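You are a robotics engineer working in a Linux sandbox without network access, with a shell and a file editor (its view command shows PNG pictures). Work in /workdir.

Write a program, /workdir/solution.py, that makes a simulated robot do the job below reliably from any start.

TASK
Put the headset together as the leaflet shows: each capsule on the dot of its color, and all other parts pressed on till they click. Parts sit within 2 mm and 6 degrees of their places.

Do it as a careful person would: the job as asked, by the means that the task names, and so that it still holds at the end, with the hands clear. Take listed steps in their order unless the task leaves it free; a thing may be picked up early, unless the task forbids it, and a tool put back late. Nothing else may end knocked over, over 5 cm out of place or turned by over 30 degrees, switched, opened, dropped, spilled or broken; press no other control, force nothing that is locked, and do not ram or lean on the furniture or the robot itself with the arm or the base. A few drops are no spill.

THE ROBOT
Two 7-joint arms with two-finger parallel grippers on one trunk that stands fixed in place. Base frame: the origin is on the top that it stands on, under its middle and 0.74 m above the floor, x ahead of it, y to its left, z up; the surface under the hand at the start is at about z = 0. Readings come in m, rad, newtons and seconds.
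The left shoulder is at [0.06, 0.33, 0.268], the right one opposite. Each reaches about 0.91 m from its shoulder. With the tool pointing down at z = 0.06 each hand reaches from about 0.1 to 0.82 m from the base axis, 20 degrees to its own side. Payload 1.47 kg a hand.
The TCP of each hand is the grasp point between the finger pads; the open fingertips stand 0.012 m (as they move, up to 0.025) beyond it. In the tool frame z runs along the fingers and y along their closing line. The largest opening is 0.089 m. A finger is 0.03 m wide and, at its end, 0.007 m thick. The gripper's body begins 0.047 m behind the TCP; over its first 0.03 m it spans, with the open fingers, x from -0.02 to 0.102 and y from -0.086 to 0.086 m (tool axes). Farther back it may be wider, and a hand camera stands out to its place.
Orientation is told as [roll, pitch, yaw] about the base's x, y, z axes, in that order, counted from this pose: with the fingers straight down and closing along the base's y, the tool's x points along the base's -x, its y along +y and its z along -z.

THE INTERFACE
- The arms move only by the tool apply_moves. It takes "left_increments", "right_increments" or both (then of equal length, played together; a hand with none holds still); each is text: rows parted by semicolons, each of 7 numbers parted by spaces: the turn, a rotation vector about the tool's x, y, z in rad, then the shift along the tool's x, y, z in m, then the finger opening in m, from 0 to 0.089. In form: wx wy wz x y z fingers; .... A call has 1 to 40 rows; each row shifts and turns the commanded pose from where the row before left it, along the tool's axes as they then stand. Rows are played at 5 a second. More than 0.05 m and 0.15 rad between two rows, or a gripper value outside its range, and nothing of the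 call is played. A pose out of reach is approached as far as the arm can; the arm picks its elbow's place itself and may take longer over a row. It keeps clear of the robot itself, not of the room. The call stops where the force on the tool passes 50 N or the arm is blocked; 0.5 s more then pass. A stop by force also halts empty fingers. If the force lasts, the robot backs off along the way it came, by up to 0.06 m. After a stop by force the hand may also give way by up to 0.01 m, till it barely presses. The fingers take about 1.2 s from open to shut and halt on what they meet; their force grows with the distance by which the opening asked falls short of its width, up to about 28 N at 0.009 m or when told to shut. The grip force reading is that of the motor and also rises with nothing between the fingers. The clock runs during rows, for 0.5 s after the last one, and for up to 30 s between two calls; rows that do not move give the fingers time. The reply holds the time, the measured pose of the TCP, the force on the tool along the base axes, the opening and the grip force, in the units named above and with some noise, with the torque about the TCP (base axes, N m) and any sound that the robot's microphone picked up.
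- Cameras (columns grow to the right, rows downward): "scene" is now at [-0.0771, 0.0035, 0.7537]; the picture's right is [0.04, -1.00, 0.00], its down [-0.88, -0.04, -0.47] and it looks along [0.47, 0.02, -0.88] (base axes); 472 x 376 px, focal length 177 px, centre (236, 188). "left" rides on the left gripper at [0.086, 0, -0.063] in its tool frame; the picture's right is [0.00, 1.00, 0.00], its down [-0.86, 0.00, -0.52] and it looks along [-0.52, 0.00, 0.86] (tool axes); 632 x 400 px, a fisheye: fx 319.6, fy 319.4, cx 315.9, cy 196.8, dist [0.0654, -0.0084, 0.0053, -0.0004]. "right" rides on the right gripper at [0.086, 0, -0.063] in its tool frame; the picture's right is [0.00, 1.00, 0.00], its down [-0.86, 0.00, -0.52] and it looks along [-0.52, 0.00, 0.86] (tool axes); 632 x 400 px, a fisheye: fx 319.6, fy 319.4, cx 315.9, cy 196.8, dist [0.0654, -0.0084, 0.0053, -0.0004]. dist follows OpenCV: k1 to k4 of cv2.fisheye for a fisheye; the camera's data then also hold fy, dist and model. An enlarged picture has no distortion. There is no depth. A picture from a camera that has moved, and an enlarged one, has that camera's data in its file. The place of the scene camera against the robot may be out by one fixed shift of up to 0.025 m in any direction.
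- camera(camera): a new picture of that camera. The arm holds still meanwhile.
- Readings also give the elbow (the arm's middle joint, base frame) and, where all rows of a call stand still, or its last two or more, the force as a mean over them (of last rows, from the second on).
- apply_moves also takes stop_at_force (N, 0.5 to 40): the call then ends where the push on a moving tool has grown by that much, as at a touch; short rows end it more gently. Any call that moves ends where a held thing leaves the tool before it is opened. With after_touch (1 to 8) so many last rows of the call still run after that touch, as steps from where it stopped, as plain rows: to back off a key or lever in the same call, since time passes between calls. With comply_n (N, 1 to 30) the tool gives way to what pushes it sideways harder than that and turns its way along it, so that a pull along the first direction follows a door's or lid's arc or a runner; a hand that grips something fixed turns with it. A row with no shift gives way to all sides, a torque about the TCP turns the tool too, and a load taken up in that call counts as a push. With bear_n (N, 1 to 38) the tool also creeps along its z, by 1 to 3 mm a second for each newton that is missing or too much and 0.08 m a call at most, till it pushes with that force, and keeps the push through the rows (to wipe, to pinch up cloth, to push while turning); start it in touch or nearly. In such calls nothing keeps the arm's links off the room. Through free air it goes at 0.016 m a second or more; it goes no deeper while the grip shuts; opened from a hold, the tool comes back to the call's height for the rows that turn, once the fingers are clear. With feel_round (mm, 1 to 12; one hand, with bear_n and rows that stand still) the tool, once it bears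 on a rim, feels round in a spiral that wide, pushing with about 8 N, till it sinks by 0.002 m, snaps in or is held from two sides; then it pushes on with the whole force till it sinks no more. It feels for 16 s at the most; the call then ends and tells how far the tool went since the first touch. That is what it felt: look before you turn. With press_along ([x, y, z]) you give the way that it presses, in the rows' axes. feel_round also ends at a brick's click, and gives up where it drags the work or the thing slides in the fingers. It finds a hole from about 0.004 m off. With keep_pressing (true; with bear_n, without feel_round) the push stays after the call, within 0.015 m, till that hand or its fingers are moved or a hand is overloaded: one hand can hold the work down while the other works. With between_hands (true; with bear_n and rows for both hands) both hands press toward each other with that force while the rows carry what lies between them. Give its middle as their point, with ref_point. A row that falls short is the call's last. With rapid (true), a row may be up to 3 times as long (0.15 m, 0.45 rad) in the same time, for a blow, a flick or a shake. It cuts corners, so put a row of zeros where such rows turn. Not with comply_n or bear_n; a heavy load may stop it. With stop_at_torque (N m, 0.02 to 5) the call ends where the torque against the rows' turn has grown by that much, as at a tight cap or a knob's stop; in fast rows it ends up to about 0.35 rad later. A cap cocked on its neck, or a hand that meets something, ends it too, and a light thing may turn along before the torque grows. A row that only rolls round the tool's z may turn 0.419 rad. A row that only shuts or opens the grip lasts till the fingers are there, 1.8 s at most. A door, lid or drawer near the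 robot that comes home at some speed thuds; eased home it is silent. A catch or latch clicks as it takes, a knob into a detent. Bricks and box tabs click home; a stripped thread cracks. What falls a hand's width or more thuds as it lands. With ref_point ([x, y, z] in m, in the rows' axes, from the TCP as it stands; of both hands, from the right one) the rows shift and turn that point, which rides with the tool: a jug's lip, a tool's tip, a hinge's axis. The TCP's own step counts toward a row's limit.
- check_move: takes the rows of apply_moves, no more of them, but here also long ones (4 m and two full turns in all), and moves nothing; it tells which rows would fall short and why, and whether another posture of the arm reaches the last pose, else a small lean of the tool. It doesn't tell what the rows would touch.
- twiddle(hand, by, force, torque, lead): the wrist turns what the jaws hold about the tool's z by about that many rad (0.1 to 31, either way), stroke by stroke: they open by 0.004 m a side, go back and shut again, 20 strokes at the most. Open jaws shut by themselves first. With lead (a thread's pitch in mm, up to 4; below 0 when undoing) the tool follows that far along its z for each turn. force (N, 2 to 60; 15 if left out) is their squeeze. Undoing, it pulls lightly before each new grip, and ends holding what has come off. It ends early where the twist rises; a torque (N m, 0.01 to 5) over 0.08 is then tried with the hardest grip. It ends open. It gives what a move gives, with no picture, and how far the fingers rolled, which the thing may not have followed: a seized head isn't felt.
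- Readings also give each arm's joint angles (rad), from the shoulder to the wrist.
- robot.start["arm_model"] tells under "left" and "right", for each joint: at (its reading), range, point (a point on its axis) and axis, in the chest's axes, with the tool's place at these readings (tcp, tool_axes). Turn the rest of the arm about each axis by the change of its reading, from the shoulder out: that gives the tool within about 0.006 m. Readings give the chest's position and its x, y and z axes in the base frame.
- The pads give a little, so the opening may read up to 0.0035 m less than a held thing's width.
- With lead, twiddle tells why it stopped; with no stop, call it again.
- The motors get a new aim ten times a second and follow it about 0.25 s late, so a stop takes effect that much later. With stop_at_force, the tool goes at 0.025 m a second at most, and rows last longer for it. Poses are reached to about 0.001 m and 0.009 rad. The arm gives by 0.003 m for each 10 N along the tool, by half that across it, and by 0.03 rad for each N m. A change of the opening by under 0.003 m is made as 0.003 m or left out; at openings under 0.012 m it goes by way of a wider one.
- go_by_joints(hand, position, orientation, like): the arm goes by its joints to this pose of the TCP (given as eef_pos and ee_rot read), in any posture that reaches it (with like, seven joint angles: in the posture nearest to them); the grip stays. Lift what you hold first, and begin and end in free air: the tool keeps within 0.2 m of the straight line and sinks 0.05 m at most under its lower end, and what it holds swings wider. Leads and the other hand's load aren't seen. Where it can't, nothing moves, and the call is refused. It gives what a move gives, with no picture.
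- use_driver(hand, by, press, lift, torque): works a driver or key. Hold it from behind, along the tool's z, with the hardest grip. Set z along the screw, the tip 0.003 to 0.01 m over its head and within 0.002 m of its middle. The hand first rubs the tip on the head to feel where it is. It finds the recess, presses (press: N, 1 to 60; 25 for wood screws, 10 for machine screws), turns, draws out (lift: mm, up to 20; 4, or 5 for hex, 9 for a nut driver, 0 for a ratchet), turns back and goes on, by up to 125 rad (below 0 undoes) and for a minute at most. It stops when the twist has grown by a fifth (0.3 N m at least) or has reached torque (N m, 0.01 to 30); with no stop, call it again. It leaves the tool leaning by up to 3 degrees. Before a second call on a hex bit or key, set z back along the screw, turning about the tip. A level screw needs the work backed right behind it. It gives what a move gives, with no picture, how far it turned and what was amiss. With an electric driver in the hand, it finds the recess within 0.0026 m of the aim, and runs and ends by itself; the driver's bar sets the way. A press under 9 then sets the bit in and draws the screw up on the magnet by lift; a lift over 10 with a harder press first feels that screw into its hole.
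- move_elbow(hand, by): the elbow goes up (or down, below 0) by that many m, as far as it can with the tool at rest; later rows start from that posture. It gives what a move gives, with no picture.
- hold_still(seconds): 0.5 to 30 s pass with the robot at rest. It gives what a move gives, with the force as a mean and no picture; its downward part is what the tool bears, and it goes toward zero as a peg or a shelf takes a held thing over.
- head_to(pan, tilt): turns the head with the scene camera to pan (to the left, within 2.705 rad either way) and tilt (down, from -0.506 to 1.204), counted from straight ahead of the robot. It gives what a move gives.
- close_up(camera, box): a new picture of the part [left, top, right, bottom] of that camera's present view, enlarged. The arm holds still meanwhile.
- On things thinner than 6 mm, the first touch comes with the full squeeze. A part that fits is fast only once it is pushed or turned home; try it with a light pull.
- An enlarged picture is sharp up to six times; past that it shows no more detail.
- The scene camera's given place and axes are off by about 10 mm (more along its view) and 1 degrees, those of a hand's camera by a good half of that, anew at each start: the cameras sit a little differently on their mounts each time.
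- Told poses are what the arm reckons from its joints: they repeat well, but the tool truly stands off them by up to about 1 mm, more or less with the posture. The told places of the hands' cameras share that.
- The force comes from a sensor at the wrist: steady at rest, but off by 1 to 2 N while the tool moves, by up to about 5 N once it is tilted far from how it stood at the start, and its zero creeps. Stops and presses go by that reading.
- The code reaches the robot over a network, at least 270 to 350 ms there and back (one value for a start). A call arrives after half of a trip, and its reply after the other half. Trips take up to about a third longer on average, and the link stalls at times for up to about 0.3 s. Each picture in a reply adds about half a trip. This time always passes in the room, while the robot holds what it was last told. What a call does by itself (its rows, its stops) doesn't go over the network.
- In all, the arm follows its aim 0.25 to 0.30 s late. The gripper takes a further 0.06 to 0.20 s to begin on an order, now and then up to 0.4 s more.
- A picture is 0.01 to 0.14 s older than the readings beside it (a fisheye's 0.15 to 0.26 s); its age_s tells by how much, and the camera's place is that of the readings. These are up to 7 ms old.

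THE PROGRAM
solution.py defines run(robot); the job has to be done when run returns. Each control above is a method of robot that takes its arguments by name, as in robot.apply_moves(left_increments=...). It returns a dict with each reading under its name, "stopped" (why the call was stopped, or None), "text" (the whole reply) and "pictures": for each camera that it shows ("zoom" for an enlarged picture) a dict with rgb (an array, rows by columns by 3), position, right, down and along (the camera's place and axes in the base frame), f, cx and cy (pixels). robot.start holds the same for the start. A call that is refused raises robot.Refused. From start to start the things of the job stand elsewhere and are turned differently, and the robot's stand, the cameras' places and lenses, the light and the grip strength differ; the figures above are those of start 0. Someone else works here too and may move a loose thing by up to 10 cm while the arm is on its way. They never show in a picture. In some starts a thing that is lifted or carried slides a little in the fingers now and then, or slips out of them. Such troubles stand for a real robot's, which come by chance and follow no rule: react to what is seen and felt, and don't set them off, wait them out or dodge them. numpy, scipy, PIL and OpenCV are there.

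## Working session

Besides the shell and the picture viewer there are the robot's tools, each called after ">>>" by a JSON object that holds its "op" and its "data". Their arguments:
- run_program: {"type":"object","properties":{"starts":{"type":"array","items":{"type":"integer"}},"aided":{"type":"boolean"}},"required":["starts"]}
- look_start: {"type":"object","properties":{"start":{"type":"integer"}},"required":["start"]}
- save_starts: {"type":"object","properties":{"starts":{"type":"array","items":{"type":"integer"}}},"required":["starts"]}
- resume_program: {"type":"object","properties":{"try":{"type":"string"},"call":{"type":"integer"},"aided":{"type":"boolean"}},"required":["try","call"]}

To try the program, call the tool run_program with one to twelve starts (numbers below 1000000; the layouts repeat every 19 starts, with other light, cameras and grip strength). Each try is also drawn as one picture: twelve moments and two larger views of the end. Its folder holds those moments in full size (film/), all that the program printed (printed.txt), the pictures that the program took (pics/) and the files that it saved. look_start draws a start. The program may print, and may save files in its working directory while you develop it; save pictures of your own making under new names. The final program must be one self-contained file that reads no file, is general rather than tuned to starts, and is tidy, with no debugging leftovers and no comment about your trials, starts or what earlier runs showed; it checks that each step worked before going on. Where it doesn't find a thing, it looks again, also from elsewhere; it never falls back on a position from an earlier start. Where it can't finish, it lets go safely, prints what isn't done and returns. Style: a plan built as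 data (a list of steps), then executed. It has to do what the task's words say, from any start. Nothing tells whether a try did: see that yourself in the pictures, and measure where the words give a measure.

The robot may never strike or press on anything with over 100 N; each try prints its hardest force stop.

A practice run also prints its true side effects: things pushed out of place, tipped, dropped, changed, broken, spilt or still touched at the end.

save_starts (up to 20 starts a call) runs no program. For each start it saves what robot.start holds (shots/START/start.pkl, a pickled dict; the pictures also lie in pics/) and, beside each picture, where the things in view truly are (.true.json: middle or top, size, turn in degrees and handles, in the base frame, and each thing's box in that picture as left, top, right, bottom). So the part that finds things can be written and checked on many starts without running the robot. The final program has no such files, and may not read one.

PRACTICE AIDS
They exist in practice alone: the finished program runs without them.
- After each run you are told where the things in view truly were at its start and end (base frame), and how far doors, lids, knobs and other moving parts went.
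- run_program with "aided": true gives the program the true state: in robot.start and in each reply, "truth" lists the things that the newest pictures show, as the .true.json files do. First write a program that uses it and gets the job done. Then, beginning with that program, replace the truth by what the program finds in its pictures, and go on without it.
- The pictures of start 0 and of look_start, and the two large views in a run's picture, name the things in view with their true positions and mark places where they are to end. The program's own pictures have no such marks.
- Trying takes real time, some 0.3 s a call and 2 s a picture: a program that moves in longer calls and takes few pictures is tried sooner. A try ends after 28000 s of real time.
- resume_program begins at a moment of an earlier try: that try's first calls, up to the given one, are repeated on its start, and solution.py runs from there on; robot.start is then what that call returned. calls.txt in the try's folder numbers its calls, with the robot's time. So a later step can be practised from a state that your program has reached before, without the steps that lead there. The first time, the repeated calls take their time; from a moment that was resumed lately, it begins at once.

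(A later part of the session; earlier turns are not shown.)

```bash
cd /workdir; grep -v "cannot follow\|no path\|guess" runs/045_start126/log.txt | sed 's/\[[0-9]*s c/[c/; s/  */ /g' | awk -F'[c\\]]' '$2>=185 && $2<=372' | cut -c1-170
```

```text
[c185] fingers 49 -> 50.8 5.9 N
[c186] picture 25 left [321.9 224.5 28.9] y3.13 open 50.8
[c186] fit cushion r4/250 q0.61/158 [321.1 224.5 0. ] y3.14 moved 0.4
[c187] place cushion onto the blue dot
[c191] approach left cost 0.0 [386.2 475.1 47.9] y-2.45 twist 0.3 reach 357
[c192] picture 26 left [362.9 455.3 93.9] y-2.45 open 50.8
[c192] load q0.74/158 shift [ 0.2 0. -0. ] tilt 0.00
[c192] fit frame r12/250 q0.58/416 [434.7 458.4 0. ] y2.79 moved 2.4
[c192] fit frame r1/34.7 q0.77/258 [434.7 458.4 0. ] y2.79 moved 0.1
[c194] sink 5 N -> False at 0.1 [388.5 476.2 62. ] clicks 2 F[ 0.2 0.3 -0.2]
[c195] lined up [ 0.6 -0.1 -0. ]
[c196] fingers 53.5 -> 56.0 5.3 N
[c197] ! 6 (left hand): the force on the tool changed by as much as was asked | heard None
[c197] sink 4 N -> True at 5.7 [389.2 476.6 54.4] clicks 2 F[-0.1 0.7 0.4]
[c198] ! 3 (left hand): the force on the tool changed by as much as was asked | heard None
[c198] sink 4 N -> True at 5.4 [388.9 476.3 54.1] clicks 2 F[0.1 0.3 0.3]
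[c199] picture 27 left [388.9 476.3 54.1] y-2.45 open 56.0
[c199] height 1.0 (by hand 6.2)
[c201] press cushion onto the blue dot
[c205] approach left cost 0.0 [387.8 475.5 64.3] y-2.44 twist 0.3 reach 359
[c207] picture 28 left [365.2 456. 110. ] y-2.44 open 35.6
[c207] fit cushion r4/32 q0.69/158 [388.1 475.9 20. ] y2.79 moved 0.5
[c209] sink 5 N -> False at -0.0 [387.6 475.3 64.3] clicks 2 F[-0.1 0.1 0. ]
[c210] ! 11 (left hand): the force on the tool changed by as much as was asked | heard snap
[c210] sink 24 N -> True at 18.0 [390. 476.6 60.3] clicks 3 F[-0.7 -0.5 2.6]
[c211] done: cushion onto the blue dot
[c211] pick cushion [638.3 272. -0. ] y0.00
[c214] approach left cost 0.3 [638.3 272. 26.6] y-2.88 twist 0.4 reach 581
[c216] picture 29 left [638.6 272.5 71.9] y-2.88 open 71.6
[c216] fit cushion r12/250 q0.75/168 [637.9 271.7 -0. ] y-0.00 moved 0.6
[c218] sink 5 N -> False at -0.4 [637.7 271.4 26.2] clicks 3 F[0.1 0.1 0. ]
[c219] fingers 49 -> 50.4 4.6 N
[c220] fingers 49 -> 50.4 4.1 N
[c221] picture 30 left [637.8 271.4 26.6] y-2.88 open 50.4
[c221] fit cushion r4/250 q0.58/158 [637.9 271.5 0. ] y-2.88 moved 0.2
[c222] place cushion onto the red dot
[c226] approach left cost 0.3 [481.6 441.1 45.6] y-2.71 twist 0.2 reach 435
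[c227] picture 31 left [454.6 428.1 90.9] y-2.71 open 50.4
[c227] load q0.75/158 shift [-0.1 0.2 0. ] tilt 0.00
[c227] fit frame r12/250 q0.38/541 [437.4 460. 0. ] y2.79 moved 3.1
[c227] setback at cushion onto the red dot: the frame is not where it was
[c227] put down cushion near [637.9 271.7 -0. ] y-2.88
[c230] approach left cost 2.1 [597.7 271.7 26.6] y2.61 twist -0.4 reach 540
[c231] sink 4 N -> False at 0.7 [597.4 271.7 26.3] clicks 3 F[0.2 0.2 0.7]
[c238] picture 32 left [539.7 505. 300.7] y-2.79 t0.20 open 88.8
[c238] kept boom q0.66/458 [514. 342.4 0. ] y0.87
[c238] missing: ['frame']
[c242] picture 33 left [450.7 329.9 300.2] y3.14 t0.20 open 88.8
[c242] kept boom q0.60/462 [513.8 343. 0. ] y0.86
[c242] missing: ['frame']
[c246] picture 34 left [359.3 580.5 300.3] y-1.64 t0.54 open 88.8
[c246] found frame q0.58/705 [437.9 460.1 0. ] y-0.35
[c246] missing: []
[c246] examine cushion [597.9 271.7 0. ] y2.62
[c249] approach left cost -0.4 [615. 301.4 53.7] y-2.09 t0.26 twist 1.1 reach 591
[c251] picture 35 left [614.2 300.9 98.8] y-2.09 t0.26 open 88.8
[c254] approach left cost 0.5 [573.6 296. 53.7] y-0.79 t0.26 twist 2.4 reach 465
[c256] picture 36 left [573.8 295.5 98.7] y-0.79 t0.26 open 88.8
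[c256] examined cushion q0.82/340 [597.8 271.5 0. ] y1.51
[c256] pick cushion [597.8 271.5 0. ] y1.51
[c259] approach left cost 0.3 [597.8 271.5 26.6] y-2.15 twist 1.1 reach 541
[c261] picture 37 left [598.5 271. 71.5] y-2.15 open 70.8
[c261] fit cushion r12/250 q0.81/170 [597.5 271.5 0. ] y1.51 moved 0.4
[c263] sink 5 N -> False at 0.7 [598.2 271.1 27.3] clicks 3 F[-0.1 -0.4 -0.4]
[c264] fingers 49 -> 50.8 5.2 N
[c265] fingers 49 -> 50.8 4.4 N
[c266] picture 38 left [598.4 271.1 28.8] y-2.15 open 50.8
[c266] fit cushion r4/250 q0.53/158 [598.1 271.2 0. ] y-2.15 moved 0.7
[c267] place cushion onto the red dot
[c271] approach left cost 0.5 [391.2 477.1 47.8] y-1.65 twist 1.1 reach 362
[c272] picture 39 left [388.6 447. 92.2] y-1.65 open 50.4
[c272] load q0.65/158 shift [-0.1 0.3 0. ] tilt 0.00
[c272] fit frame r12/250 q0.37/489 [437.3 460. 0. ] y-0.35 moved 0.6
[c272] setback at cushion onto the red dot: the frame is not where it was
[c272] put down cushion near [597.5 271.5 0. ] y-2.15
[c275] approach left cost 0.3 [597.8 271.4 28.8] y-2.15 twist 1.1 reach 541
[c276] ! 19 (left hand): the force on the tool changed by as much as was asked | heard None
[c276] sink 4 N -> True at 1.4 [597.5 271.3 29.2] clicks 3 F[ 0.3 -0.3 0. ]
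[c283] picture 40 left [450.5 330. 299.7] y-1.54 t0.54 open 88.8
[c283] found frame q0.57/692 [437.4 459.3 -0. ] y-0.35
[c283] kept boom q0.64/453 [514.1 342.5 0. ] y0.87
[c283] missing: []
[c283] examine cushion [597.5 271.5 0. ] y-2.15
[c286] approach left cost -0.2 [588.6 304.7 53.7] y-1.31 t0.26 twist 1.9 reach 512
[c288] picture 41 left [587.4 303.8 98.4] y-1.31 t0.26 open 88.8
[c291] approach left cost 0.1 [627.2 288.6 53.7] y-2.62 t0.26 twist 0.6 reach 627
[c293] picture 42 left [627. 287.9 98.5] y-2.62 t0.26 open 88.8
[c293] examined cushion q0.80/346 [597.7 270.7 0. ] y1.07
[c293] pick cushion [597.7 270.7 0. ] y1.07
[c296] approach left cost 0.1 [597.7 270.7 26.6] y2.64 twist -0.4 reach 541
[c298] picture 43 left [597.5 270.7 71.4] y2.64 open 70.8
[c298] fit cushion r12/250 q0.10/167 [582.4 260.8 0. ] y1.07 moved 18.2
[c298] setback at cushion onto the red dot: the cushion is not where it was
[c303] picture 44 left [569.8 331. 300.4] y2.34 t0.54 open 88.8
[c303] kept boom q0.58/463 [512.1 343.1 0. ] y0.89
[c303] found cushion q0.76/174 [535.1 220.4 0. ] y0.56
[c303] missing: []
[c303] examine cushion [535.1 220.4 0. ] y0.56
[c306] approach left cost 0.2 [505.4 203.2 53.7] y0.52 t0.26 twist -2.3 reach 418
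[c308] picture 45 left [505.8 202.8 98.5] y0.52 t0.26 open 88.8
[c312] approach left cost -0.1 [526.2 253.5 53.7] y-1.31 t0.26 twist 2.0 reach 448
[c314] picture 46 left [526.3 254.1 98.9] y-1.31 t0.26 open 88.8
[c314] examined cushion q0.86/341 [536.7 218.6 0. ] y1.51
[c314] pick cushion [536.7 218.6 0. ] y1.51
[c317] approach left cost 0.6 [536.7 218.6 26.6] y-2.15 twist 1.2 reach 490
[c319] picture 47 left [536.2 218.2 70.6] y-2.15 open 70.8
[c319] fit cushion r12/250 q0.77/168 [536.5 218.6 0. ] y1.51 moved 0.2
[c321] sink 5 N -> False at -0.0 [536.9 219.4 26.6] clicks 3 F[-0.2 -0.3 -0.4]
[c322] fingers 49 -> 50.8 4.7 N
[c323] fingers 49 -> 50.8 4.6 N
[c324] picture 48 left [536.8 219.2 27. ] y-2.15 open 50.8
[c324] fit cushion r4/250 q0.59/158 [536.6 219. 0. ] y-2.15 moved 0.4
[c325] place cushion onto the red dot
[c329] approach left cost 1.9 [390.7 476.2 46. ] y2.80 twist -0.8 reach 362
[c330] picture 49 left [362.6 486.2 91.5] y2.79 open 50.8
[c330] load q0.69/158 shift [ 0.1 0.2 -0. ] tilt 0.01
[c330] fit frame r12/250 q0.20/331 [443.4 459.5 -0. ] y-0.38 moved 6.9
[c330] setback at cushion onto the red dot: the frame is not where it was
[c330] put down cushion near [536.5 218.6 0. ] y-2.15
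[c333] approach left cost 2.2 [496.8 218.7 27. ] y-2.67 twist 0.7 reach 451
[c334] sink 4 N -> False at 1.1 [497.5 219.3 27.1] clicks 3 F[ 0.5 -0.1 0.7]
[c341] picture 50 left [426.5 463.2 300. ] y-1.99 t0.20 open 88.8
[c341] found frame q0.52/693 [437.6 459.7 0. ] y-0.35
[c341] kept boom q0.68/445 [514.4 341.8 0. ] y0.88
[c341] missing: []
[c341] examine cushion [496.5 218.6 0. ] y-2.68
[c344] approach left cost -0.1 [487.6 251.7 53.7] y-1.31 t0.26 twist 2.0 reach 410
[c346] picture 51 left [487.7 251.8 98.1] y-1.31 t0.26 open 88.8
[c350] approach left cost 0.4 [506.1 221.1 59.5] y-2.88 twist 0.5 reach 459
[c352] picture 52 left [506.7 220.7 104.2] y-2.88 open 88.8
[c352] examined cushion q0.79/344 [497.2 219. 0. ] y1.90
[c352] pick cushion [497.2 219. 0. ] y1.90
[c355] approach left cost 0.2 [497.2 219. 26.6] y-2.55 twist 0.8 reach 451
[c357] picture 53 left [496.2 219. 71.7] y-2.55 open 71.6
[c357] fit cushion r12/250 q0.75/168 [497. 219. 0.] y1.90 moved 0.2
[c359] sink 5 N -> False at -0.8 [497.2 218.5 25.8] clicks 3 F[ 0. -0.5 -0.1]
[c360] fingers 49 -> 50.8 5.6 N
[c361] fingers 49 -> 51.2 5.0 N
[c362] picture 54 left [497.2 218.6 26.5] y-2.55 open 51.2
[c362] fit cushion r4/250 q0.49/158 [496.9 218.5 0. ] y-2.55 moved 0.6
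[c363] place cushion onto the red dot
[c367] approach left cost 3.9 [390.4 477. 45.5] y-0.61 twist 2.1 reach 362
[c368] picture 55 left [414.8 459.3 90.4] y-0.61 open 50.8
[c368] load q0.60/158 shift [-0.1 0.2 -0. ] tilt 0.01
[c368] fit frame r12/250 q0.40/426 [437.6 460.1 0. ] y-0.35 moved 0.4
[c368] setback at cushion onto the red dot: the frame is not where it was
[c368] put down cushion near [497. 219. 0.] y-2.55
[c371] approach left cost 0.2 [497.3 219.2 26.5] y-2.55 twist 0.8 reach 451
[c372] ! 19 (left hand): the force on the tool changed by as much as was asked | heard None
[c372] sink 4 N -> True at 0.9 [497.3 219.2 26.4] clicks 3 F[-0.2 -0.9 0.6]
```

```bash
cd /workdir; grep -h "NOT THERE\|blocked" runs/045_start*/log.txt | cut -c1-330; grep "walls" runs/045_start*/log.txt
```

```text
[1365s c547]    NOT THERE left [327.1 474.8 100.3] y3.14 t0.36 for [382.7 388.1  99.7] y-2.58 t0.37 F[-0.3 -0.1 -1.7] j[-2.7  1.5  1.8  2.9 -1.5  1.2  0.3] ["left hand out of reach, approached as far as the arm can: row 1 (row 1: the arm would meet the robot's body; short by 0.021 m and 0.105 rad)"]
[1368s c549]    NOT THERE left [327.1 474.8 100.3] y3.14 t0.36 for [411.4 390.  100.3] y-1.57 t0.37 F[ 0.  -0.2 -1.5] j[-2.7  1.5  1.8  2.9 -1.5  1.2  0.3] ["left hand out of reach, approached as far as the arm can: row 1 (row 1: the arm would meet the robot's body; short by 0.01 m and 0.122 rad)"]
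[1386s c559]    NOT THERE left [215.5 522.1  97.7] y2.65 t0.34 for [207.3 517.3  96. ] y2.62 t0.37 F[-0.1  0.2 -1.8] j[-3.1  2.1  1.8  2.9 -1.3  1.8 -0.6] ['left hand out of reach, approached as far as the arm can: row 1 (row 1: joint 1, 2 at its end (1 is at the shoulder); short by 0.01 m and 0.035 rad)']
[1696s c679]    NOT THERE left [-107.   525.4  302.4] y-2.48 t0.27 for [-146.8  503.6  300.1] y-2.30 t0.54 F[ 0.4 -0.5 -0.5] j[-3.1  2.1  2.9  2.3 -0.9  2.6  0. ] ['left hand out of reach, approached as far as the arm can: row 1 (row 1: joint 1, 2 at its end (1 is at the shoulder); short by 0.015 m and 0.105 rad)']
[192s c73]     ! 8 (right hand): the arm was blocked (forearm on something outside) | heard None
[192s c73]    NOT THERE right [300.2 -83.5 353.8] y-2.69 t0.07 for [ 319.8 -180.   355. ] y-2.62 F[ 0.  -0.1 -0.3] j[-1.2  0.7  2.3  2.  -0.4  1.7  0.8] ['stopped in row 8 (right hand): the arm was blocked (forearm on something outside); the commanded pose is now the measured one']
[208s c81]     ! 9 (right hand): the arm was blocked (forearm on something outside) | heard None
[208s c81]    NOT THERE right [ 395.4 -111.3  329. ] y-2.61 t0.01 for [ 406.4 -130.   330. ] y-2.62 F[0.3 0.3 0.1] j[-1.3  0.6  2.2  2.  -0.5  1.5  0.5] ['stopped in row 9 (right hand): the arm was blocked (forearm on something outside); the commanded pose is now the measured one']
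runs/045_start100/log.txt:[8s c6]   walls [(89, 590.0), (-1, 770.0)]
runs/045_start102/log.txt:[7s c6]   walls [(89, 690.0), (-1, 760.0)]
runs/045_start103/log.txt:[8s c6]   walls [(90, 760.0), (0, 700.0)]
runs/045_start107/log.txt:[7s c6]   walls [(45, 1120.0), (-45, 600.0)]
runs/045_start108/log.txt:[8s c6]   walls [(90, 650.0), (0, 750.0)]
runs/045_start119/log.txt:[8s c6]   walls [(89, 610.0), (-1, 810.0)]
runs/045_start126/log.txt:[8s c6]   walls [(43, 1090.0), (-47, 570.0)]
runs/045_start134/log.txt:[8s c6]   walls [(46, 1150.0), (-44, 550.0)]
runs/045_start145/log.txt:[7s c6]   walls [(45, 1060.0), (-45, 550.0)]
runs/045_start153/log.txt:[8s c6]   walls [(-45, 540.0)]
runs/045_start96/log.txt:[7s c6]   walls [(45, 1140.0), (-45, 570.0)]
runs/045_start98/log.txt:[7s c6]   walls [(91, 650.0), (1, 780.0)]
```

View /workdir/runs/045_start126/film.png

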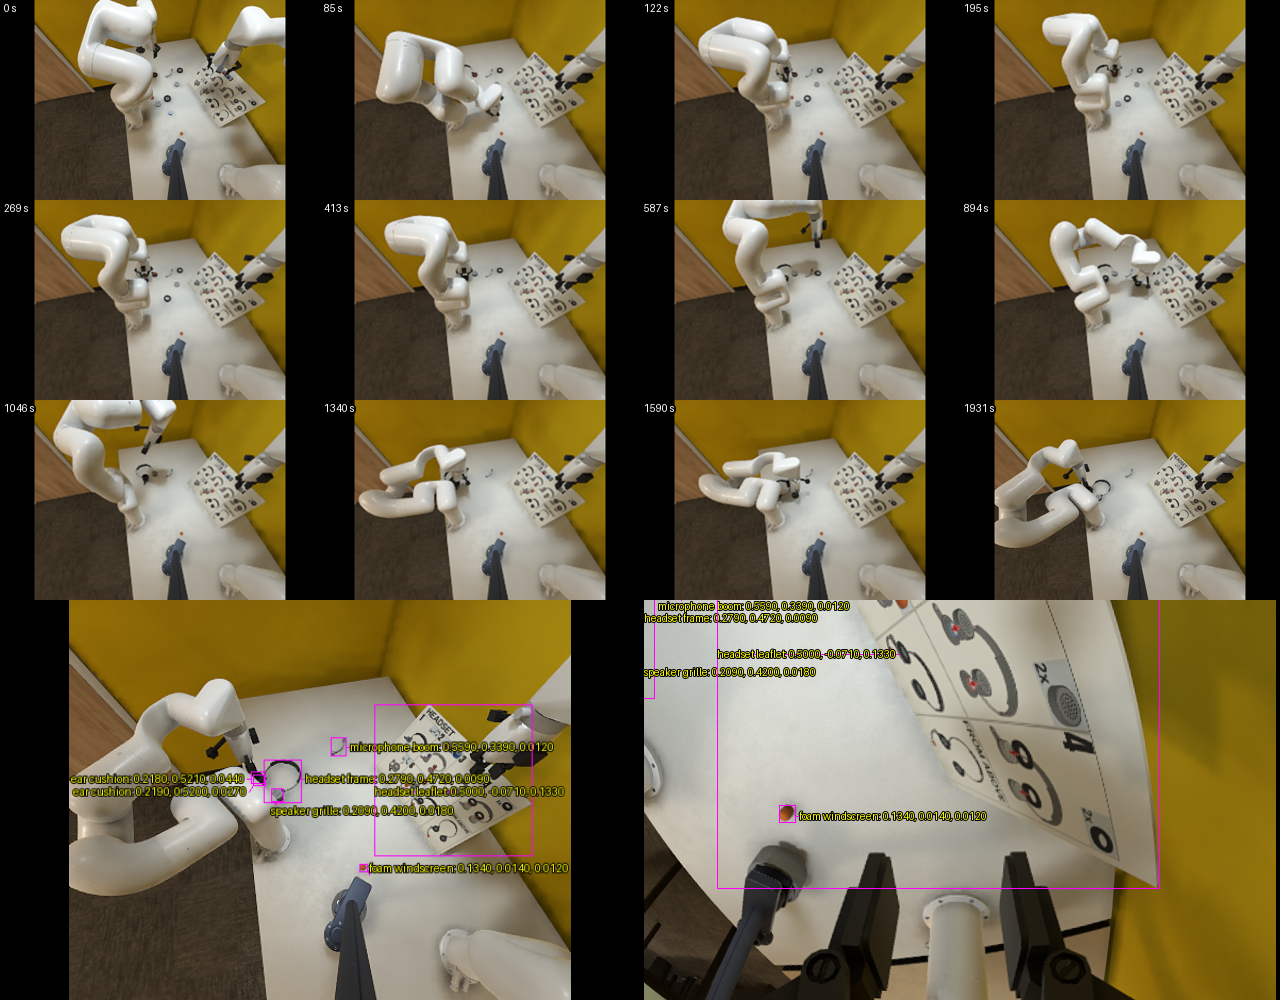

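```bash
cd /workdir; grep "frame" runs/045_start126/log.txt | sed 's/\[[0-9]*s c/[c/; s/  */ /g' | head -24 | cut -c1-150; sed -n 1,30p runs/045_start126/log.txt | grep -v "guess" | cut -c1-150; cat src/s3_parts.py | sed -n 60,259p
```

```text
[c15] missing: ['frame', 'cushion', 'boom']
[c19] found frame q0.54/1622 [430.6 456.5 -0. ] y2.79
[c19] done: lay out frame
[c35] fit frame r12/250 q0.59/1015 [430.3 457. -0. ] y2.79 moved 0.6
[c35] fit frame r1/20.0 q0.71/362 [430.3 457. -0. ] y2.79 moved 0.0
[c83] fit frame r12/250 q0.49/1274 [430.5 456.9 0. ] y2.79 moved 0.3
[c83] fit frame r1/20.0 q0.75/368 [430.6 456.9 0. ] y2.79 moved 0.0
[c128] fit frame r12/250 q0.61/711 [430.7 457. 0. ] y2.79 moved 0.2
[c128] fit frame r1/29.5 q0.75/376 [430.7 457. 0. ] y2.79 moved 0.0
[c160] fit frame r12/250 q0.42/911 [432.5 457.4 0. ] y2.79 moved 1.9
[c160] fit frame r1/29.5 q0.67/380 [432.5 457.4 0. ] y2.79 moved 0.0
[c192] fit frame r12/250 q0.58/416 [434.7 458.4 0. ] y2.79 moved 2.4
[c192] fit frame r1/34.7 q0.77/258 [434.7 458.4 0. ] y2.79 moved 0.1
[c227] fit frame r12/250 q0.38/541 [437.4 460. 0. ] y2.79 moved 3.1
[c227] setback at cushion onto the red dot: the frame is not where it was
[c238] missing: ['frame']
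[c242] missing: ['frame']
[c246] found frame q0.58/705 [437.9 460.1 0. ] y-0.35
[c272] fit frame r12/250 q0.37/489 [437.3 460. 0. ] y-0.35 moved 0.6
[c272] setback at cushion onto the red dot: the frame is not where it was
[c283] found frame q0.57/692 [437.4 459.3 -0. ] y-0.35
[c330] fit frame r12/250 q0.20/331 [443.4 459.5 -0. ] y-0.38 moved 6.9
[c330] setback at cushion onto the red dot: the frame is not where it was
[c341] found frame q0.52/693 [437.6 459.7 0. ] y-0.35
[3s c3]    picture 0 left [424.8 439.2 264.9] y0.00 open 39.6
[3s c3]    camera left [-75.8   1.3  59.2]
[8s c6]    picture 1 right [462.7   6.1 307.1] y0.00 open 39.6
[8s c6]    camera right [-86.7   3.9  59.6]
[8s c6]   walls [(43, 1090.0), (-47, 570.0)]
[8s c6] done: get bearings
[38s c15]    picture 2 left [314.7 237.9 300.7] y-1.89 t0.20 open 88.4
[38s c15]     found blue capsule q0.78/308 [225.7 145.1  -0. ] y0.00
[38s c15]     found red capsule q0.83/306 [267.4 333.2  -0. ] y0.00
[38s c15]     found grille q0.72/197 [483.6 224.    0. ] y0.00
[38s c15]     found grille q0.67/194 [245.4 264.1  -0. ] y0.00
[38s c15]     found cushion q0.77/154 [321.2 224.7  -0. ] y0.00
[38s c15]     found foam q0.89/98 [133.8  14.1  -0. ] y-0.00
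[38s c15]   missing: ['frame', 'cushion', 'boom']
[57s c19]    picture 3 left [449.9 330.1 300. ] y-1.54 t0.20 open 88.4
[57s c19]     found frame q0.54/1622 [430.6 456.5  -0. ] y2.79
[57s c19]     kept red capsule q0.83/309 [267.7 333.2  -0. ] y0.00
[57s c19]     kept grille q0.65/197 [483.6 224.2   0. ] y0.00
[57s c19]     kept grille q0.60/197 [245.7 263.9  -0. ] y0.00
[57s c19]     kept cushion q0.47/166 [325.5 228.3  -0. ] y0.00
[57s c19]     found cushion q0.83/168 [638.3 272.   -0. ] y0.00
[57s c19]     found boom q0.67/450 [514.3 342.5   0. ] y0.88
[57s c19]   missing: []
[57s c19] done: lay out frame
[57s c19]  pick blue capsule [225.7 145.1  -0. ] y0.00
[77s c22]   approach left cost 0.1 [225.7 145.1  35.1] y2.88 twist 0.6 reach 248
[78s c24]    picture 4 left [226.1 143.5  80. ] y2.88 open 41.6
[78s c24]     fit blue capsule r12/250 q0.79/305 [225.4 145.5  -0. ] y-0.00 moved 0.6
[85s c26]    sink 5 N -> False at -0.1 [224.7 145.7  35. ] clicks 0 F[ 0.2 -0.2  0. ]
[86s c27]    fingers 16 -> 27.6 28.2 N
Mounting = namedtuple("Mounting", "home play lead press forces ease pivot", defaults=(None, (0, 0, 0)))
# `patch` lies where the thing has its colour; `posts` fill the room that it takes up.
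# `lever` is about half its length, or 0 if it is round.
# A part is mounted in its first hold; the others serve to shift it.
Kind = namedtuple("Kind", "name shape colour patch posts lever holds mounting")

ACROSS = np.array([-np.pi / 2, np.pi / 2])
FIRM = (24, 32, 38)


def round_holds(height, width, squeeze):
    return [Hold((0, 0, tips), [0], width, squeeze) for tips in (height, 2)]


def capsule(colour):
    return Kind(f"{colour} capsule", CAPSULE_SHAPE, colour, circle(12.2, 16.9), [(0, 0, 14, 17)], 0,
                round_holds(10, 28, 16), Mounting(5.1, 4, 12, Hold((0, 0, 21), [0], 20, 20), ()))


BLUE_CAPSULE, RED_CAPSULE = capsule("blue"), capsule("red")
GRILLE = Kind("grille", GRILLE_SHAPE, "grey", circle(19, 16.6), [(0, 0, 23.5, 16.6)], 0,
              round_holds(6, 47, 35), Mounting(9.0, 3.3, 9, Hold((0, 0, 21), [0], 20, 20), FIRM))
CUSHION = Kind("cushion", CUSHION_SHAPE, "black", circle(22, 17), [(0, 0, 28.7, 17)], 0,
               round_holds(5, 57.4, 49),
               Mounting(19.0, 3.3, 10, Hold((0, 0, 21), [0], 36, 36), FIRM, ease=53.5))
FOAM = Kind("foam", FOAM_SHAPE, "orange", circle(3, 15), [(0, 0, 10.5, 23.4)], 0,
            round_holds(4, 20.9, 16),
            Mounting(12.8, 6, 17, Hold((0, 0, 28), [0], 0, 0), (9, 16, 24), ease=19.5))
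BOOM = Kind("boom", BOOM_SHAPE, None, None,
            [(0, 0, 9.5, 12.4), (*PIN, 8.5, 10), (*PIN, 4.5, 24), *posts_along(BOOM_ARM, 16, 3.3, 8.7)], 45,
            [Hold((0, -17, 2), ACROSS, 15.8, 0), Hold((0, 0, 2), ACROSS, 15.8, 0),
             Hold((*PIN, 2), np.radians([-42, -22, -2, 138, 158, 178]), 17, 0, risk=4)],
            Mounting(2.8, 3.6, 10, Hold((0, -8, 17), ACROSS, 0, 0), FIRM, pivot=(0, -4.5, 7.8)))
BAND_HOLDS = [Hold((*on_band(angle, angle, 1, radius)[0], 3), np.radians(angle) + ACROSS, width, 0)
              for angle, radius, width in ((90, 70.3, 12.5), (28, 72.8, 7), (152, 72.8, 7))]
FRAME = Kind("frame", frame_shape(), None, None,
             [(*PEG, 4.5, 10), (*PEG, 9, 3), (-73, -17, 11, 3),
              *posts_along(on_band(-45, 225, 19), 48, 4, 18),
              *posts_along(on_band(54, 126, 7, 68), 12, 4, 18),
              *((x, y, radius, 14) for x, _ in CUPS for y, radius in ((0, 25.5), (30, 12)))],
             80, [BAND_HOLDS[0], *BAND_HOLDS], None)


def passes_for(colour, shades):
    """Whether shades, given as shares of the table's colour, could go by this name."""
    red, green, blue = np.moveaxis(shades, -1, 0)
    yellowness = (green - blue) / np.maximum(red - blue, 0.01)
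    return {"blue": red < 0.8 * blue,
            "red": (blue < 0.78 * red) & (yellowness < 0.28),
            "orange": (blue < 0.35 * red) & (abs(yellowness - 0.4) < 0.11),
            "black": shades.max(-1) < 0.48,
            "grey": (green > 0.55) & (shades.min(-1) > 0.73 * shades.max(-1))}[colour]


def footprint_gap(posts, others):
    """The gap on the table between two sets of posts."""
    apart = np.linalg.norm(posts[:, None, :2] - others[:, :2], axis=2)
    return (apart - posts[:, None, 2] - others[:, 2]).min(initial=1000)


def askew(pose):
    return pose.tilt > 0.1 or pose.p[2] > 3


class Thing:
    """A thing on the table. While it is not `found`, its pose is where it was last.

    One that has `fallen` may lie any way up, and on other things.
    """

    def __init__(self, kind, pose):
        self.kind, self.shape, self.own_posts = kind, kind.shape, np.array(kind.posts, float)
        self.pose, self.found, self.fallen, self.mistaken = pose, False, False, []
        self.clicked, self.doubted, self.presses = False, False, 0
        self.soft = bool(kind.mounting and kind.mounting.ease)
        self.middle = Pose(np.mean([extreme(kind.shape.edges[:, :3], 0) for extreme in (np.min, np.max)], 0))
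        self.spins = [Pose.level((0, 0, 0), yaw)
                      for yaw in ([0] if kind.lever else np.arange(24) * np.pi / 12)]

    def lose(self, near):
        self.pose, self.found, self.fallen = Pose(near.p * [1, 1, 0]), False, True
        self.doubted = False

    def lowest(self, pose):
        return pose(self.shape.edges[:, :3])[:, 2].min()

    def posts(self, pose=None):
        pose, (_, _, radius, top) = pose or self.pose, self.own_posts.T
        middles = pose(self.own_posts[:, [0, 1, 3]] * [1, 1, 0.5])
        rise = top / 2 * abs(math.cos(pose.tilt)) + radius * math.sin(pose.tilt)
        return np.c_[middles[:, :2], radius, middles[:, 2] + rise]

    def rim(self):
        """Points round its underside, in its own axes."""
        return np.vstack([circle(radius, 0, 6) + [x, y, 0] for x, y, radius, _ in self.own_posts])

    def squeezed(self, grip, opening):
        """A copy whose shape is as flat as the fingers make it, if it is soft."""
        flat, across = copy.copy(self), grip.place.R[:, 1]
        if self.soft:
            flat.shape, dent = copy.copy(self.shape), max(0, 0.975 - opening / grip.hold.width)
            flat.shape.squash = np.eye(3) - np.outer(across, across) * dent
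        return flat

    def match(self, view, at=(0, 0, 0), radius=250):
        shape = self.shape.around(at, radius)
        return Match(*((each, shape) for each in (view, *view.companions)),
                     lever=min(self.kind.lever, radius) or 20)

    def measure(self, view, guess, reach, at=(0, 0), radius=250):
        """Fits it, or its part round `at`, within `reach` of a guess and on the guess's level."""
        centre, turns = Pose([*at[:2], 0]), (self.kind.lever > 0 or guess.tilt > 1) and radius > 40
        fit = self.match(view, centre.p, radius).locate(
            guess * centre, [reach, reach, 0, 0, 0, turns * reach / 80], [3, 3, 0, 0, 0, turns * 0.04],
            step=min(2, reach / 2), tries=1 + 2 * (reach > 5))
        return fit._replace(pose=fit.pose * centre.inverse())

    def measure_freely(self, view, guess, reach):
        """Fits it within `reach` of a guess, at whatever height and tilt."""
        match, turns = self.match(view, self.middle.p), np.array([1, 1, self.kind.lever > 0])
        match.axes = guess.R
        fit = match.locate(guess * self.middle, [reach] * 3 + [*turns * reach / 60],
                           [10] * 3 + [*turns * 0.2], tries=1)
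        return fit._replace(pose=fit.pose * self.middle.inverse())

    def guess_fallen(self, view, near, spans, step):
        """How it may lie near a point: leaning on something, on its side or upside down."""
        match, lever = self.match(view, self.middle.p), self.kind.lever
        if lever:
            tilts = [(0, 0, 0), *(radial(np.arange(4) * np.pi / 2) * 13 / lever), (0, np.pi, 0)]
        else:
            tilts = [(0, tilt, 0) for tilt in (0, 0.2, 0.4, 0.6, 0.8, 1.57, 2.4, 2.65, 2.9, np.pi)]
        for tilt in tilts:
            lying = Pose(R=turn(tilt)) * self.middle.inverse()
            start = Pose([*near[:2], spans[2] - self.lowest(lying)], lying.R)
            match.lever = lever or 0.1 + (4 + 0.4 * self.own_posts[0, 2]) * math.sin(tilt[1])
            for pose in match.search(start, [*spans, 0, 0, np.pi], step + lever / 20, keep=2):
                yield pose * self.middle.inverse()

    def at_rest(self, pose, eye):
        """The like pose flat on the table, on one side or another, in the same line of sight."""
        tip = unit(np.cross(UP, pose.R[:, 2])) * (round(pose.tilt / (np.pi / 2)) * np.pi / 2 - pose.tilt)
        pose = (pose * self.middle).nudged(np.r_[0, 0, 0, tip]) * self.middle.inverse()
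        sight = pose(self.middle.p) - eye
        return pose.shifted(-sight * self.lowest(pose) / sight[2])

    def colour_mask(self, view):
        """Where in the picture it could be, going by its colour; grey is too like the table."""
        if self.kind.colour in (None, "grey"):
            return 1
        return cv2.dilate(passes_for(self.kind.colour, view.shades()).astype(np.uint8), np.ones((21, 21)))

    def has_its_colour(self, view, pose):
        name, table = self.kind.colour, view.colour(circle(45, 0) + pose.p * [1, 1, 0])
        return not name or passes_for(name, view.colour(pose(self.kind.patch)) / table)


class Frame(Thing):
    """The frame, and the parts that have been put on it in the steps of the plan."""

    def __init__(self, pose):
        super().__init__(FRAME, pose)
        self.seats = {"peg": PEG, "pin": np.add(PEG, PIN)}
        self.parts = {}

    def lose(self, near):
        """It is too wide to tip over."""
        super().lose(near)
        self.fallen = False

    def seat(self, step):
        return Pose([*self.seats[step.seat], step.kind.mounting.home])

    def has_on_seat(self, step, part):
        """Whether a part lies at its seat for the step, pressed home or not."""
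        miss = (self.pose * self.seat(step)).inverse() * part.pose
        return (part.kind is step.kind and step not in self.parts and math.hypot(*miss.p[:2]) < 4
                and abs(miss.p[2]) < part.kind.mounting.play
                and (miss.angle if part.kind.lever else miss.tilt) < 0.15)

    def note(self, step, part):
        """Notes that the step's part is on its seat now, or with None that it is not."""
        self.parts = {done: on for done, on in {**self.parts, step: part}.items() if on}
        self.shape = Shape().join(FRAME.shape)
        for done, on in self.parts.items():
            self.shape.join(on.shape, self.seat(done).p, edges=on.clicked)
        self.own_posts = np.vstack([FRAME.posts, *(on.posts(self.seat(done))
                                                   for done, on in self.parts.items())])

    def has_its_colour(self, view, pose):
        """Reads the dots in the cups, as long as they are bare."""
        if self.parts:
            return True
        dots = np.array([view.colour(pose(circle(5, 5.1) + [*cup, 0])) for cup in CUPS])
        blueness = (dots[:, 2] - dots[:, 0]) / (dots[:, 2] + dots[:, 0] + 1)
        if np.ptp(blueness) > 0.4:
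            self.seats.update({"blue dot": CUPS[blueness.argmax()], "red dot": CUPS[blueness.argmin()]})
        return np.ptp(blueness) > 0.4
```

```bash
cd /workdir; cat src/s2_fit.py; cd dev; python3 ov.py 045_start126 3 0.45 2 3 4 5 6 7
```

```text
# ----------------------------------------------------------------------------
# Pictures, and fitting a shape's edges to them
# ----------------------------------------------------------------------------

def told_place(picture):
    axes = np.column_stack([picture["right"], picture["down"], picture["along"]])
    return Pose(np.array(picture["position"]) * 1000, Rotation.from_matrix(axes).as_matrix())


def straightened(picture, f=230, size=(800, 520)):
    """A fisheye picture as a pinhole camera would have taken it."""
    def matrix(focal, cx, cy):
        return np.array([[focal, 0, cx], [0, focal, cy], [0, 0, 1.0]])
    cx, cy = size[0] / 2, size[1] / 2
    maps = cv2.fisheye.initUndistortRectifyMap(
        matrix(picture["f"], picture["cx"], picture["cy"]), np.array(picture["dist"]),
        np.eye(3), matrix(f, cx, cy), size, cv2.CV_32FC1)
    rgb = cv2.remap(picture["rgb"], *maps, cv2.INTER_LINEAR)
    return dict(picture, rgb=rgb, f=f, cx=cx, cy=cy)


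def doubled(directions):
    """Unit directions at twice their angle, so that opposite ones come out alike."""
    x, y = directions.T.astype(np.float32)
    return np.c_[x * x - y * y, 2 * x * y]


def sample(image, pixels):
    return cv2.remap(image, pixels.astype(np.float32), None, cv2.INTER_CUBIC,
                     borderMode=cv2.BORDER_REPLICATE)


def in_sight(eye, spots, gap, height):
    """Whether the lines from spots on the table to the eye stay clear of solids so high."""
    shares = np.linspace(0, min(1, height / eye[2]), 4 if height < 50 else 10)
    return np.all([gap(spots + share * (eye - spots)) > 3 for share in shares], axis=0)


class View:
    """An undistorted picture, the camera's place, and the placed shapes that block its sight.

    What is fitted to it also has to fit its `companions`, which show the same from elsewhere.
    """

    def __init__(self, picture, place, blockers=()):
        self.place, self.blockers, self.companions = place, list(blockers), []
        self.shows_table = np.ones(picture["rgb"].shape[:2], np.float32)
        self.f, self.centre = picture["f"], np.array([picture["cx"], picture["cy"]])
        self.image = cv2.GaussianBlur(picture["rgb"].astype(np.float32), (0, 0), 1.0)
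        self.size = np.array(self.image.shape[1::-1])
        gradient = sum(way * cv2.Sobel(self.image, cv2.CV_32F, dx, 1 - dx) / 8
                       for way, dx in ((1, 1), (1j, 0)))
        power = (abs(gradient) ** 2).sum(2)
        level = cv2.GaussianBlur(self.image.mean(2), (0, 0), 3) + 10
        self.grain = math.sqrt(np.percentile(power, 35))
        # The edge direction as a doubled angle, with a length that saturates with contrast.
        field = (gradient ** 2).sum(2) / (power + (0.012 * level) ** 2 + (2 * self.grain) ** 2)
        self._fields = {0: np.dstack([field.real, field.imag]).astype(np.float32)}

    def project(self, points):
        q = (points - self.place.p) @ self.place.R
        return q[..., :2] / np.maximum(q[..., 2:], 1) * self.f + self.centre

    def within(self, pixels, margin=3):
        return ((pixels > margin) & (pixels < self.size - 1 - margin)).all(-1)

    def scale(self, point):
        """Pixels per millimetre at a point."""
        return self.f / np.linalg.norm(point - self.place.p)

    def field(self, blur):
        level = max(0, round(2 * math.log2(max(blur, 1e-3))))
        if level not in self._fields:
            self._fields[level] = cv2.GaussianBlur(self._fields[0], (0, 0), 2 ** (level / 2))
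        return self._fields[level]

    def colour(self, points):
        pixels = np.clip(self.project(points).round().astype(int), 0, self.size - 1)
        return np.median(self.image[pixels[:, 1], pixels[:, 0]], axis=0)

    def on_table(self, pixels):
        """The points of the table's plane that the pixels show."""
        flat = (pixels - self.centre) / self.f
        rays = np.concatenate([flat, np.ones_like(flat[..., :1])], -1) @ self.place.R.T
        return self.place.p + rays * self.place.p[2] / np.maximum(-rays[..., 2:], 1e-3)

    def blank(self, gap, height):
        """Drops the edges wherever the line of sight meets a solid that `gap` tells of.

        Returns the mask of what is left.
        """
        pixels = np.dstack(np.meshgrid(*(np.arange(2, n, 4) for n in self.size)))
        free = in_sight(self.place.p, self.on_table(pixels), gap, height).astype(np.float32)
        free = cv2.resize(free, tuple(self.size.tolist()))
        self._fields = {0: self._fields[0] * free[..., None]}
        return free

    def shades(self):
        """The picture's colours as shares of the well-lit table's."""
        pixels = self.image[::4, ::4].reshape(-1, 3)
        pale = pixels[pixels.min(1) >= min(0.4, np.max(pixels.min(1) / pixels.max(1))) * pixels.max(1)]
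        return self.image / np.median(pale[pale.sum(1) >= np.median(pale.sum(1))], axis=0)

    def sifted(self, things, mask=1):
        """A copy with just the sharp edges within the mask that these things do not account for."""
        rest, free = copy.copy(self), np.ones(self.image.shape[:2], np.float32) * mask
        for thing in things:
            pixels, normals = self.trace(*self.outline(thing.shape, thing.pose, 6000), thing.pose)
            if len(pixels):
                offsets, clear = self.nearest_edges(pixels, normals, 2.5)
                pixels = (pixels + normals * offsets[:, None])[self.within(pixels) & (clear > 0.4)]
            for x, y in pixels.round().astype(int).tolist():
                cv2.circle(free, (x, y), 2, 0, -1)
        rest._fields = {0: (self.field(0) - self.field(8)) * free[..., None]}
        rest.companions = [view.sifted(things) for view in self.companions]
        return rest

    def unblocked(self, points):
        x, y = np.clip(self.project(points).round().astype(int), 0, self.size - 1).T
        free = self.shows_table[y, x] > 0.9
        for blocker, place in self.blockers:
            local, eye = place.inverse()(points), place.inverse()(self.place.p)
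            beyond = np.linalg.norm(local - eye, axis=1) - np.linalg.norm(eye)
            free &= ~blocker.hides(local, eye, np.maximum(beyond[:, None] + np.arange(-90, 90, 2.5), 0))
        return free

    def outline(self, shape, pose, most=2000):
        """The shape's edges that nothing known hides: points and tangents, in its own axes."""
        points, tangents = shape.seen_from(pose.inverse()(self.place.p), most)
        free = self.unblocked(pose(points))
        return points[free], tangents[free]

    def trace(self, points, tangents, pose):
        """Edge points in the picture, with the edges' unit normals."""
        pixels = self.project(pose(points))
        along = unit(self.project(pose(points + 0.1 * tangents)) - pixels)
        return pixels, along[:, ::-1] * [-1, 1]

    def agreement(self, points, tangents, pose, shifts, blur):
        """How well the picture's edges follow an outline, at each shift of its pose."""
        if len(points) < 12:
            return np.zeros(len(shifts))
        _, normals = self.trace(points, tangents, pose)
        q = ((pose(points) - self.place.p) @ self.place.R).astype(np.float32)
        q = q + (shifts @ self.place.R).astype(np.float32)[:, None]
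        pixels = q[..., :2] * (self.f / np.maximum(q[..., 2:], 1)) + self.centre.astype(np.float32)
        field = self.field(blur * self.scale(pose.p))
        values = np.concatenate([cv2.remap(field, pixels[i:i + 30000], None, cv2.INTER_LINEAR)
                                 for i in range(0, len(shifts), 30000)])
        return values.reshape(len(shifts), -1) @ doubled(normals).ravel() / len(points)

    def nearest_edges(self, pixels, normals, reach):
        """How far along each normal the likeliest edge lies, and how clear it is (0 to 1)."""
        offsets = np.arange(-reach - 1, reach + 1.01, 0.5)
        across = pixels[:, None] + normals[:, None] * offsets[:, None]
        profile = sum(sample(self.image, across + t * normals[:, None, ::-1] * [1, -1])
                      for t in (-2, 0, 2)) / 3
        slope = np.linalg.norm(profile[:, 2:] - profile[:, :-2], axis=2)
        before, at, after = slope[:, :-2], slope[:, 1:-1], slope[:, 2:]
        clear = (sample(self.field(0), across[:, 2:-2]) * doubled(normals)[:, None]).sum(2)
        clear = np.clip(clear, 0, 1) * ((at > before) & (at >= after))
        offsets = offsets[2:-2]
        best = (np.arange(len(pixels)), (clear * np.exp(-2 * (offsets / reach) ** 2)).argmax(1))
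        bend = np.minimum((before - 2 * at + after)[best], -1e-6)
        between = np.clip(0.25 * (before - after)[best] / bend, -0.5, 0.5)
        return offsets[best[1]] + between, clear[best]

    def misses(self, shape, pose, axes, reach):
        """For each edge point in view: how the six pose values move it, its miss, its clarity."""
        points, tangents = self.outline(shape, pose)
        pixels, normals = self.trace(points, tangents, pose)
        inside = self.within(pixels)
        if not inside.any():
            return np.zeros((0, 8))
        points, pixels, normals = points[inside], pixels[inside], normals[inside]
        slopes = [((self.project(pose.nudged(1e-4 * e, axes)(points)) - pixels) * normals).sum(1)
                  / 1e-4 for e in np.eye(6)]
        return np.column_stack([*slopes, *self.nearest_edges(pixels, normals, reach)])


Fit = namedtuple("Fit", "pose quality count")


class Match:
    """Finds the one pose of shapes that are each seen in a view of their own.

    Shifts and turns are counted in `axes`; by `lever` a turn is weighed against a shift.
    """

    def __init__(self, *sights, lever=20.0, axes=np.eye(3)):
        self.sights, self.lever, self.axes = sights, lever, axes

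    def scores(self, pose, shifts, blur):
        """The likeliest of the shifts, and how well the pictures agree with each."""
        outlines = [(view, *view.outline(shape, pose, 300)) for view, shape in self.sights]
        for most in (48, 300)[len(shifts) < 600:]:
            scores = sum(view.agreement(thinned(points, most), thinned(tangents, most), pose,
                                        shifts, blur) for view, points, tangents in outlines)
            best = np.argsort(-scores)[:600]
            shifts, scores = shifts[best], scores[best]
        return shifts, scores

    def search(self, pose, spans, step, keep=1):
        """The best poses on a grid of +-spans about `pose` (three shifts, three turns)."""
        pitches = [step] * 3 + [step / self.lever] * 3
        ticks = [np.arange(-round(span / pitch), round(span / pitch) + 1) * pitch
                 for span, pitch in zip(spans, pitches)]
        grid = np.array(list(itertools.product(*ticks[:3]))) @ self.axes.T
        found = []
        for rotvec in itertools.product(*ticks[3:]):
            turned = pose.nudged(np.r_[0, 0, 0, rotvec], self.axes)
            shifts, scores = self.scores(turned, grid, 0.55 * step)
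            for _ in range(keep):
                best = scores.argmax()
                found.append((scores[best], turned.shifted(shifts[best])))
                scores[np.linalg.norm(shifts - shifts[best], axis=1) < 2.5 * step] = -1
        return [pose for _, pose in sorted(found, key=lambda item: -item[0])[:keep]]

    def refine(self, pose, freedom, reaches=(8, 5, 3, 2.5)):
        """Draws the pose onto the pictures' edges; `freedom` says how far each of the six may go.

        The quality is the share of the edges in view that the pictures bear out.
        """
        freedom = np.maximum(freedom, 1e-6)
        total = np.zeros(6)
        for reach in reaches:
            rows = np.vstack([view.misses(shape, pose, self.axes, reach)
                              for view, shape in self.sights])
            if len(rows) < 12:
                return Fit(pose, 0.0, 0)
            slopes, offsets, clear = rows[:, :6], rows[:, 6], rows[:, 7]
            step = np.zeros(6)
            for _ in range(6):
                weight = clear / (1 + ((offsets - slopes @ step) / (0.35 * reach)) ** 2) ** 2 / 4
                step = np.linalg.solve(
                    slopes.T @ (slopes * weight[:, None]) + np.diag(freedom ** -2),
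                    slopes.T @ (weight * offsets) - total / freedom ** 2)
            pose, total = pose.nudged(step, self.axes), total + step
        miss = (offsets - slopes @ step) / (0.4 + 0.5 * len(self.sights))
        return Fit(pose, float(np.mean(clear * np.exp(-0.5 * miss ** 2))), len(rows))

    def locate(self, guess, spans, freedom, step=2.0, tries=3):
        """Searches about a guess, from coarse to fine, and returns the best fit."""
        fits = []
        loose = np.array(spans) > 0
        for pose in self.search(guess, spans, step, tries):
            fine = step
            while fine * max(view.scale(pose.p) for view, _ in self.sights) > 5:
                fine /= 2
                pose, = self.search(pose, loose * np.repeat([3 * fine, 2 * fine / self.lever], 3), fine)
            fits.append(self.refine(pose, freedom))
        return max(fits, key=lambda fit: fit.quality * min(fit.count, 200))
```

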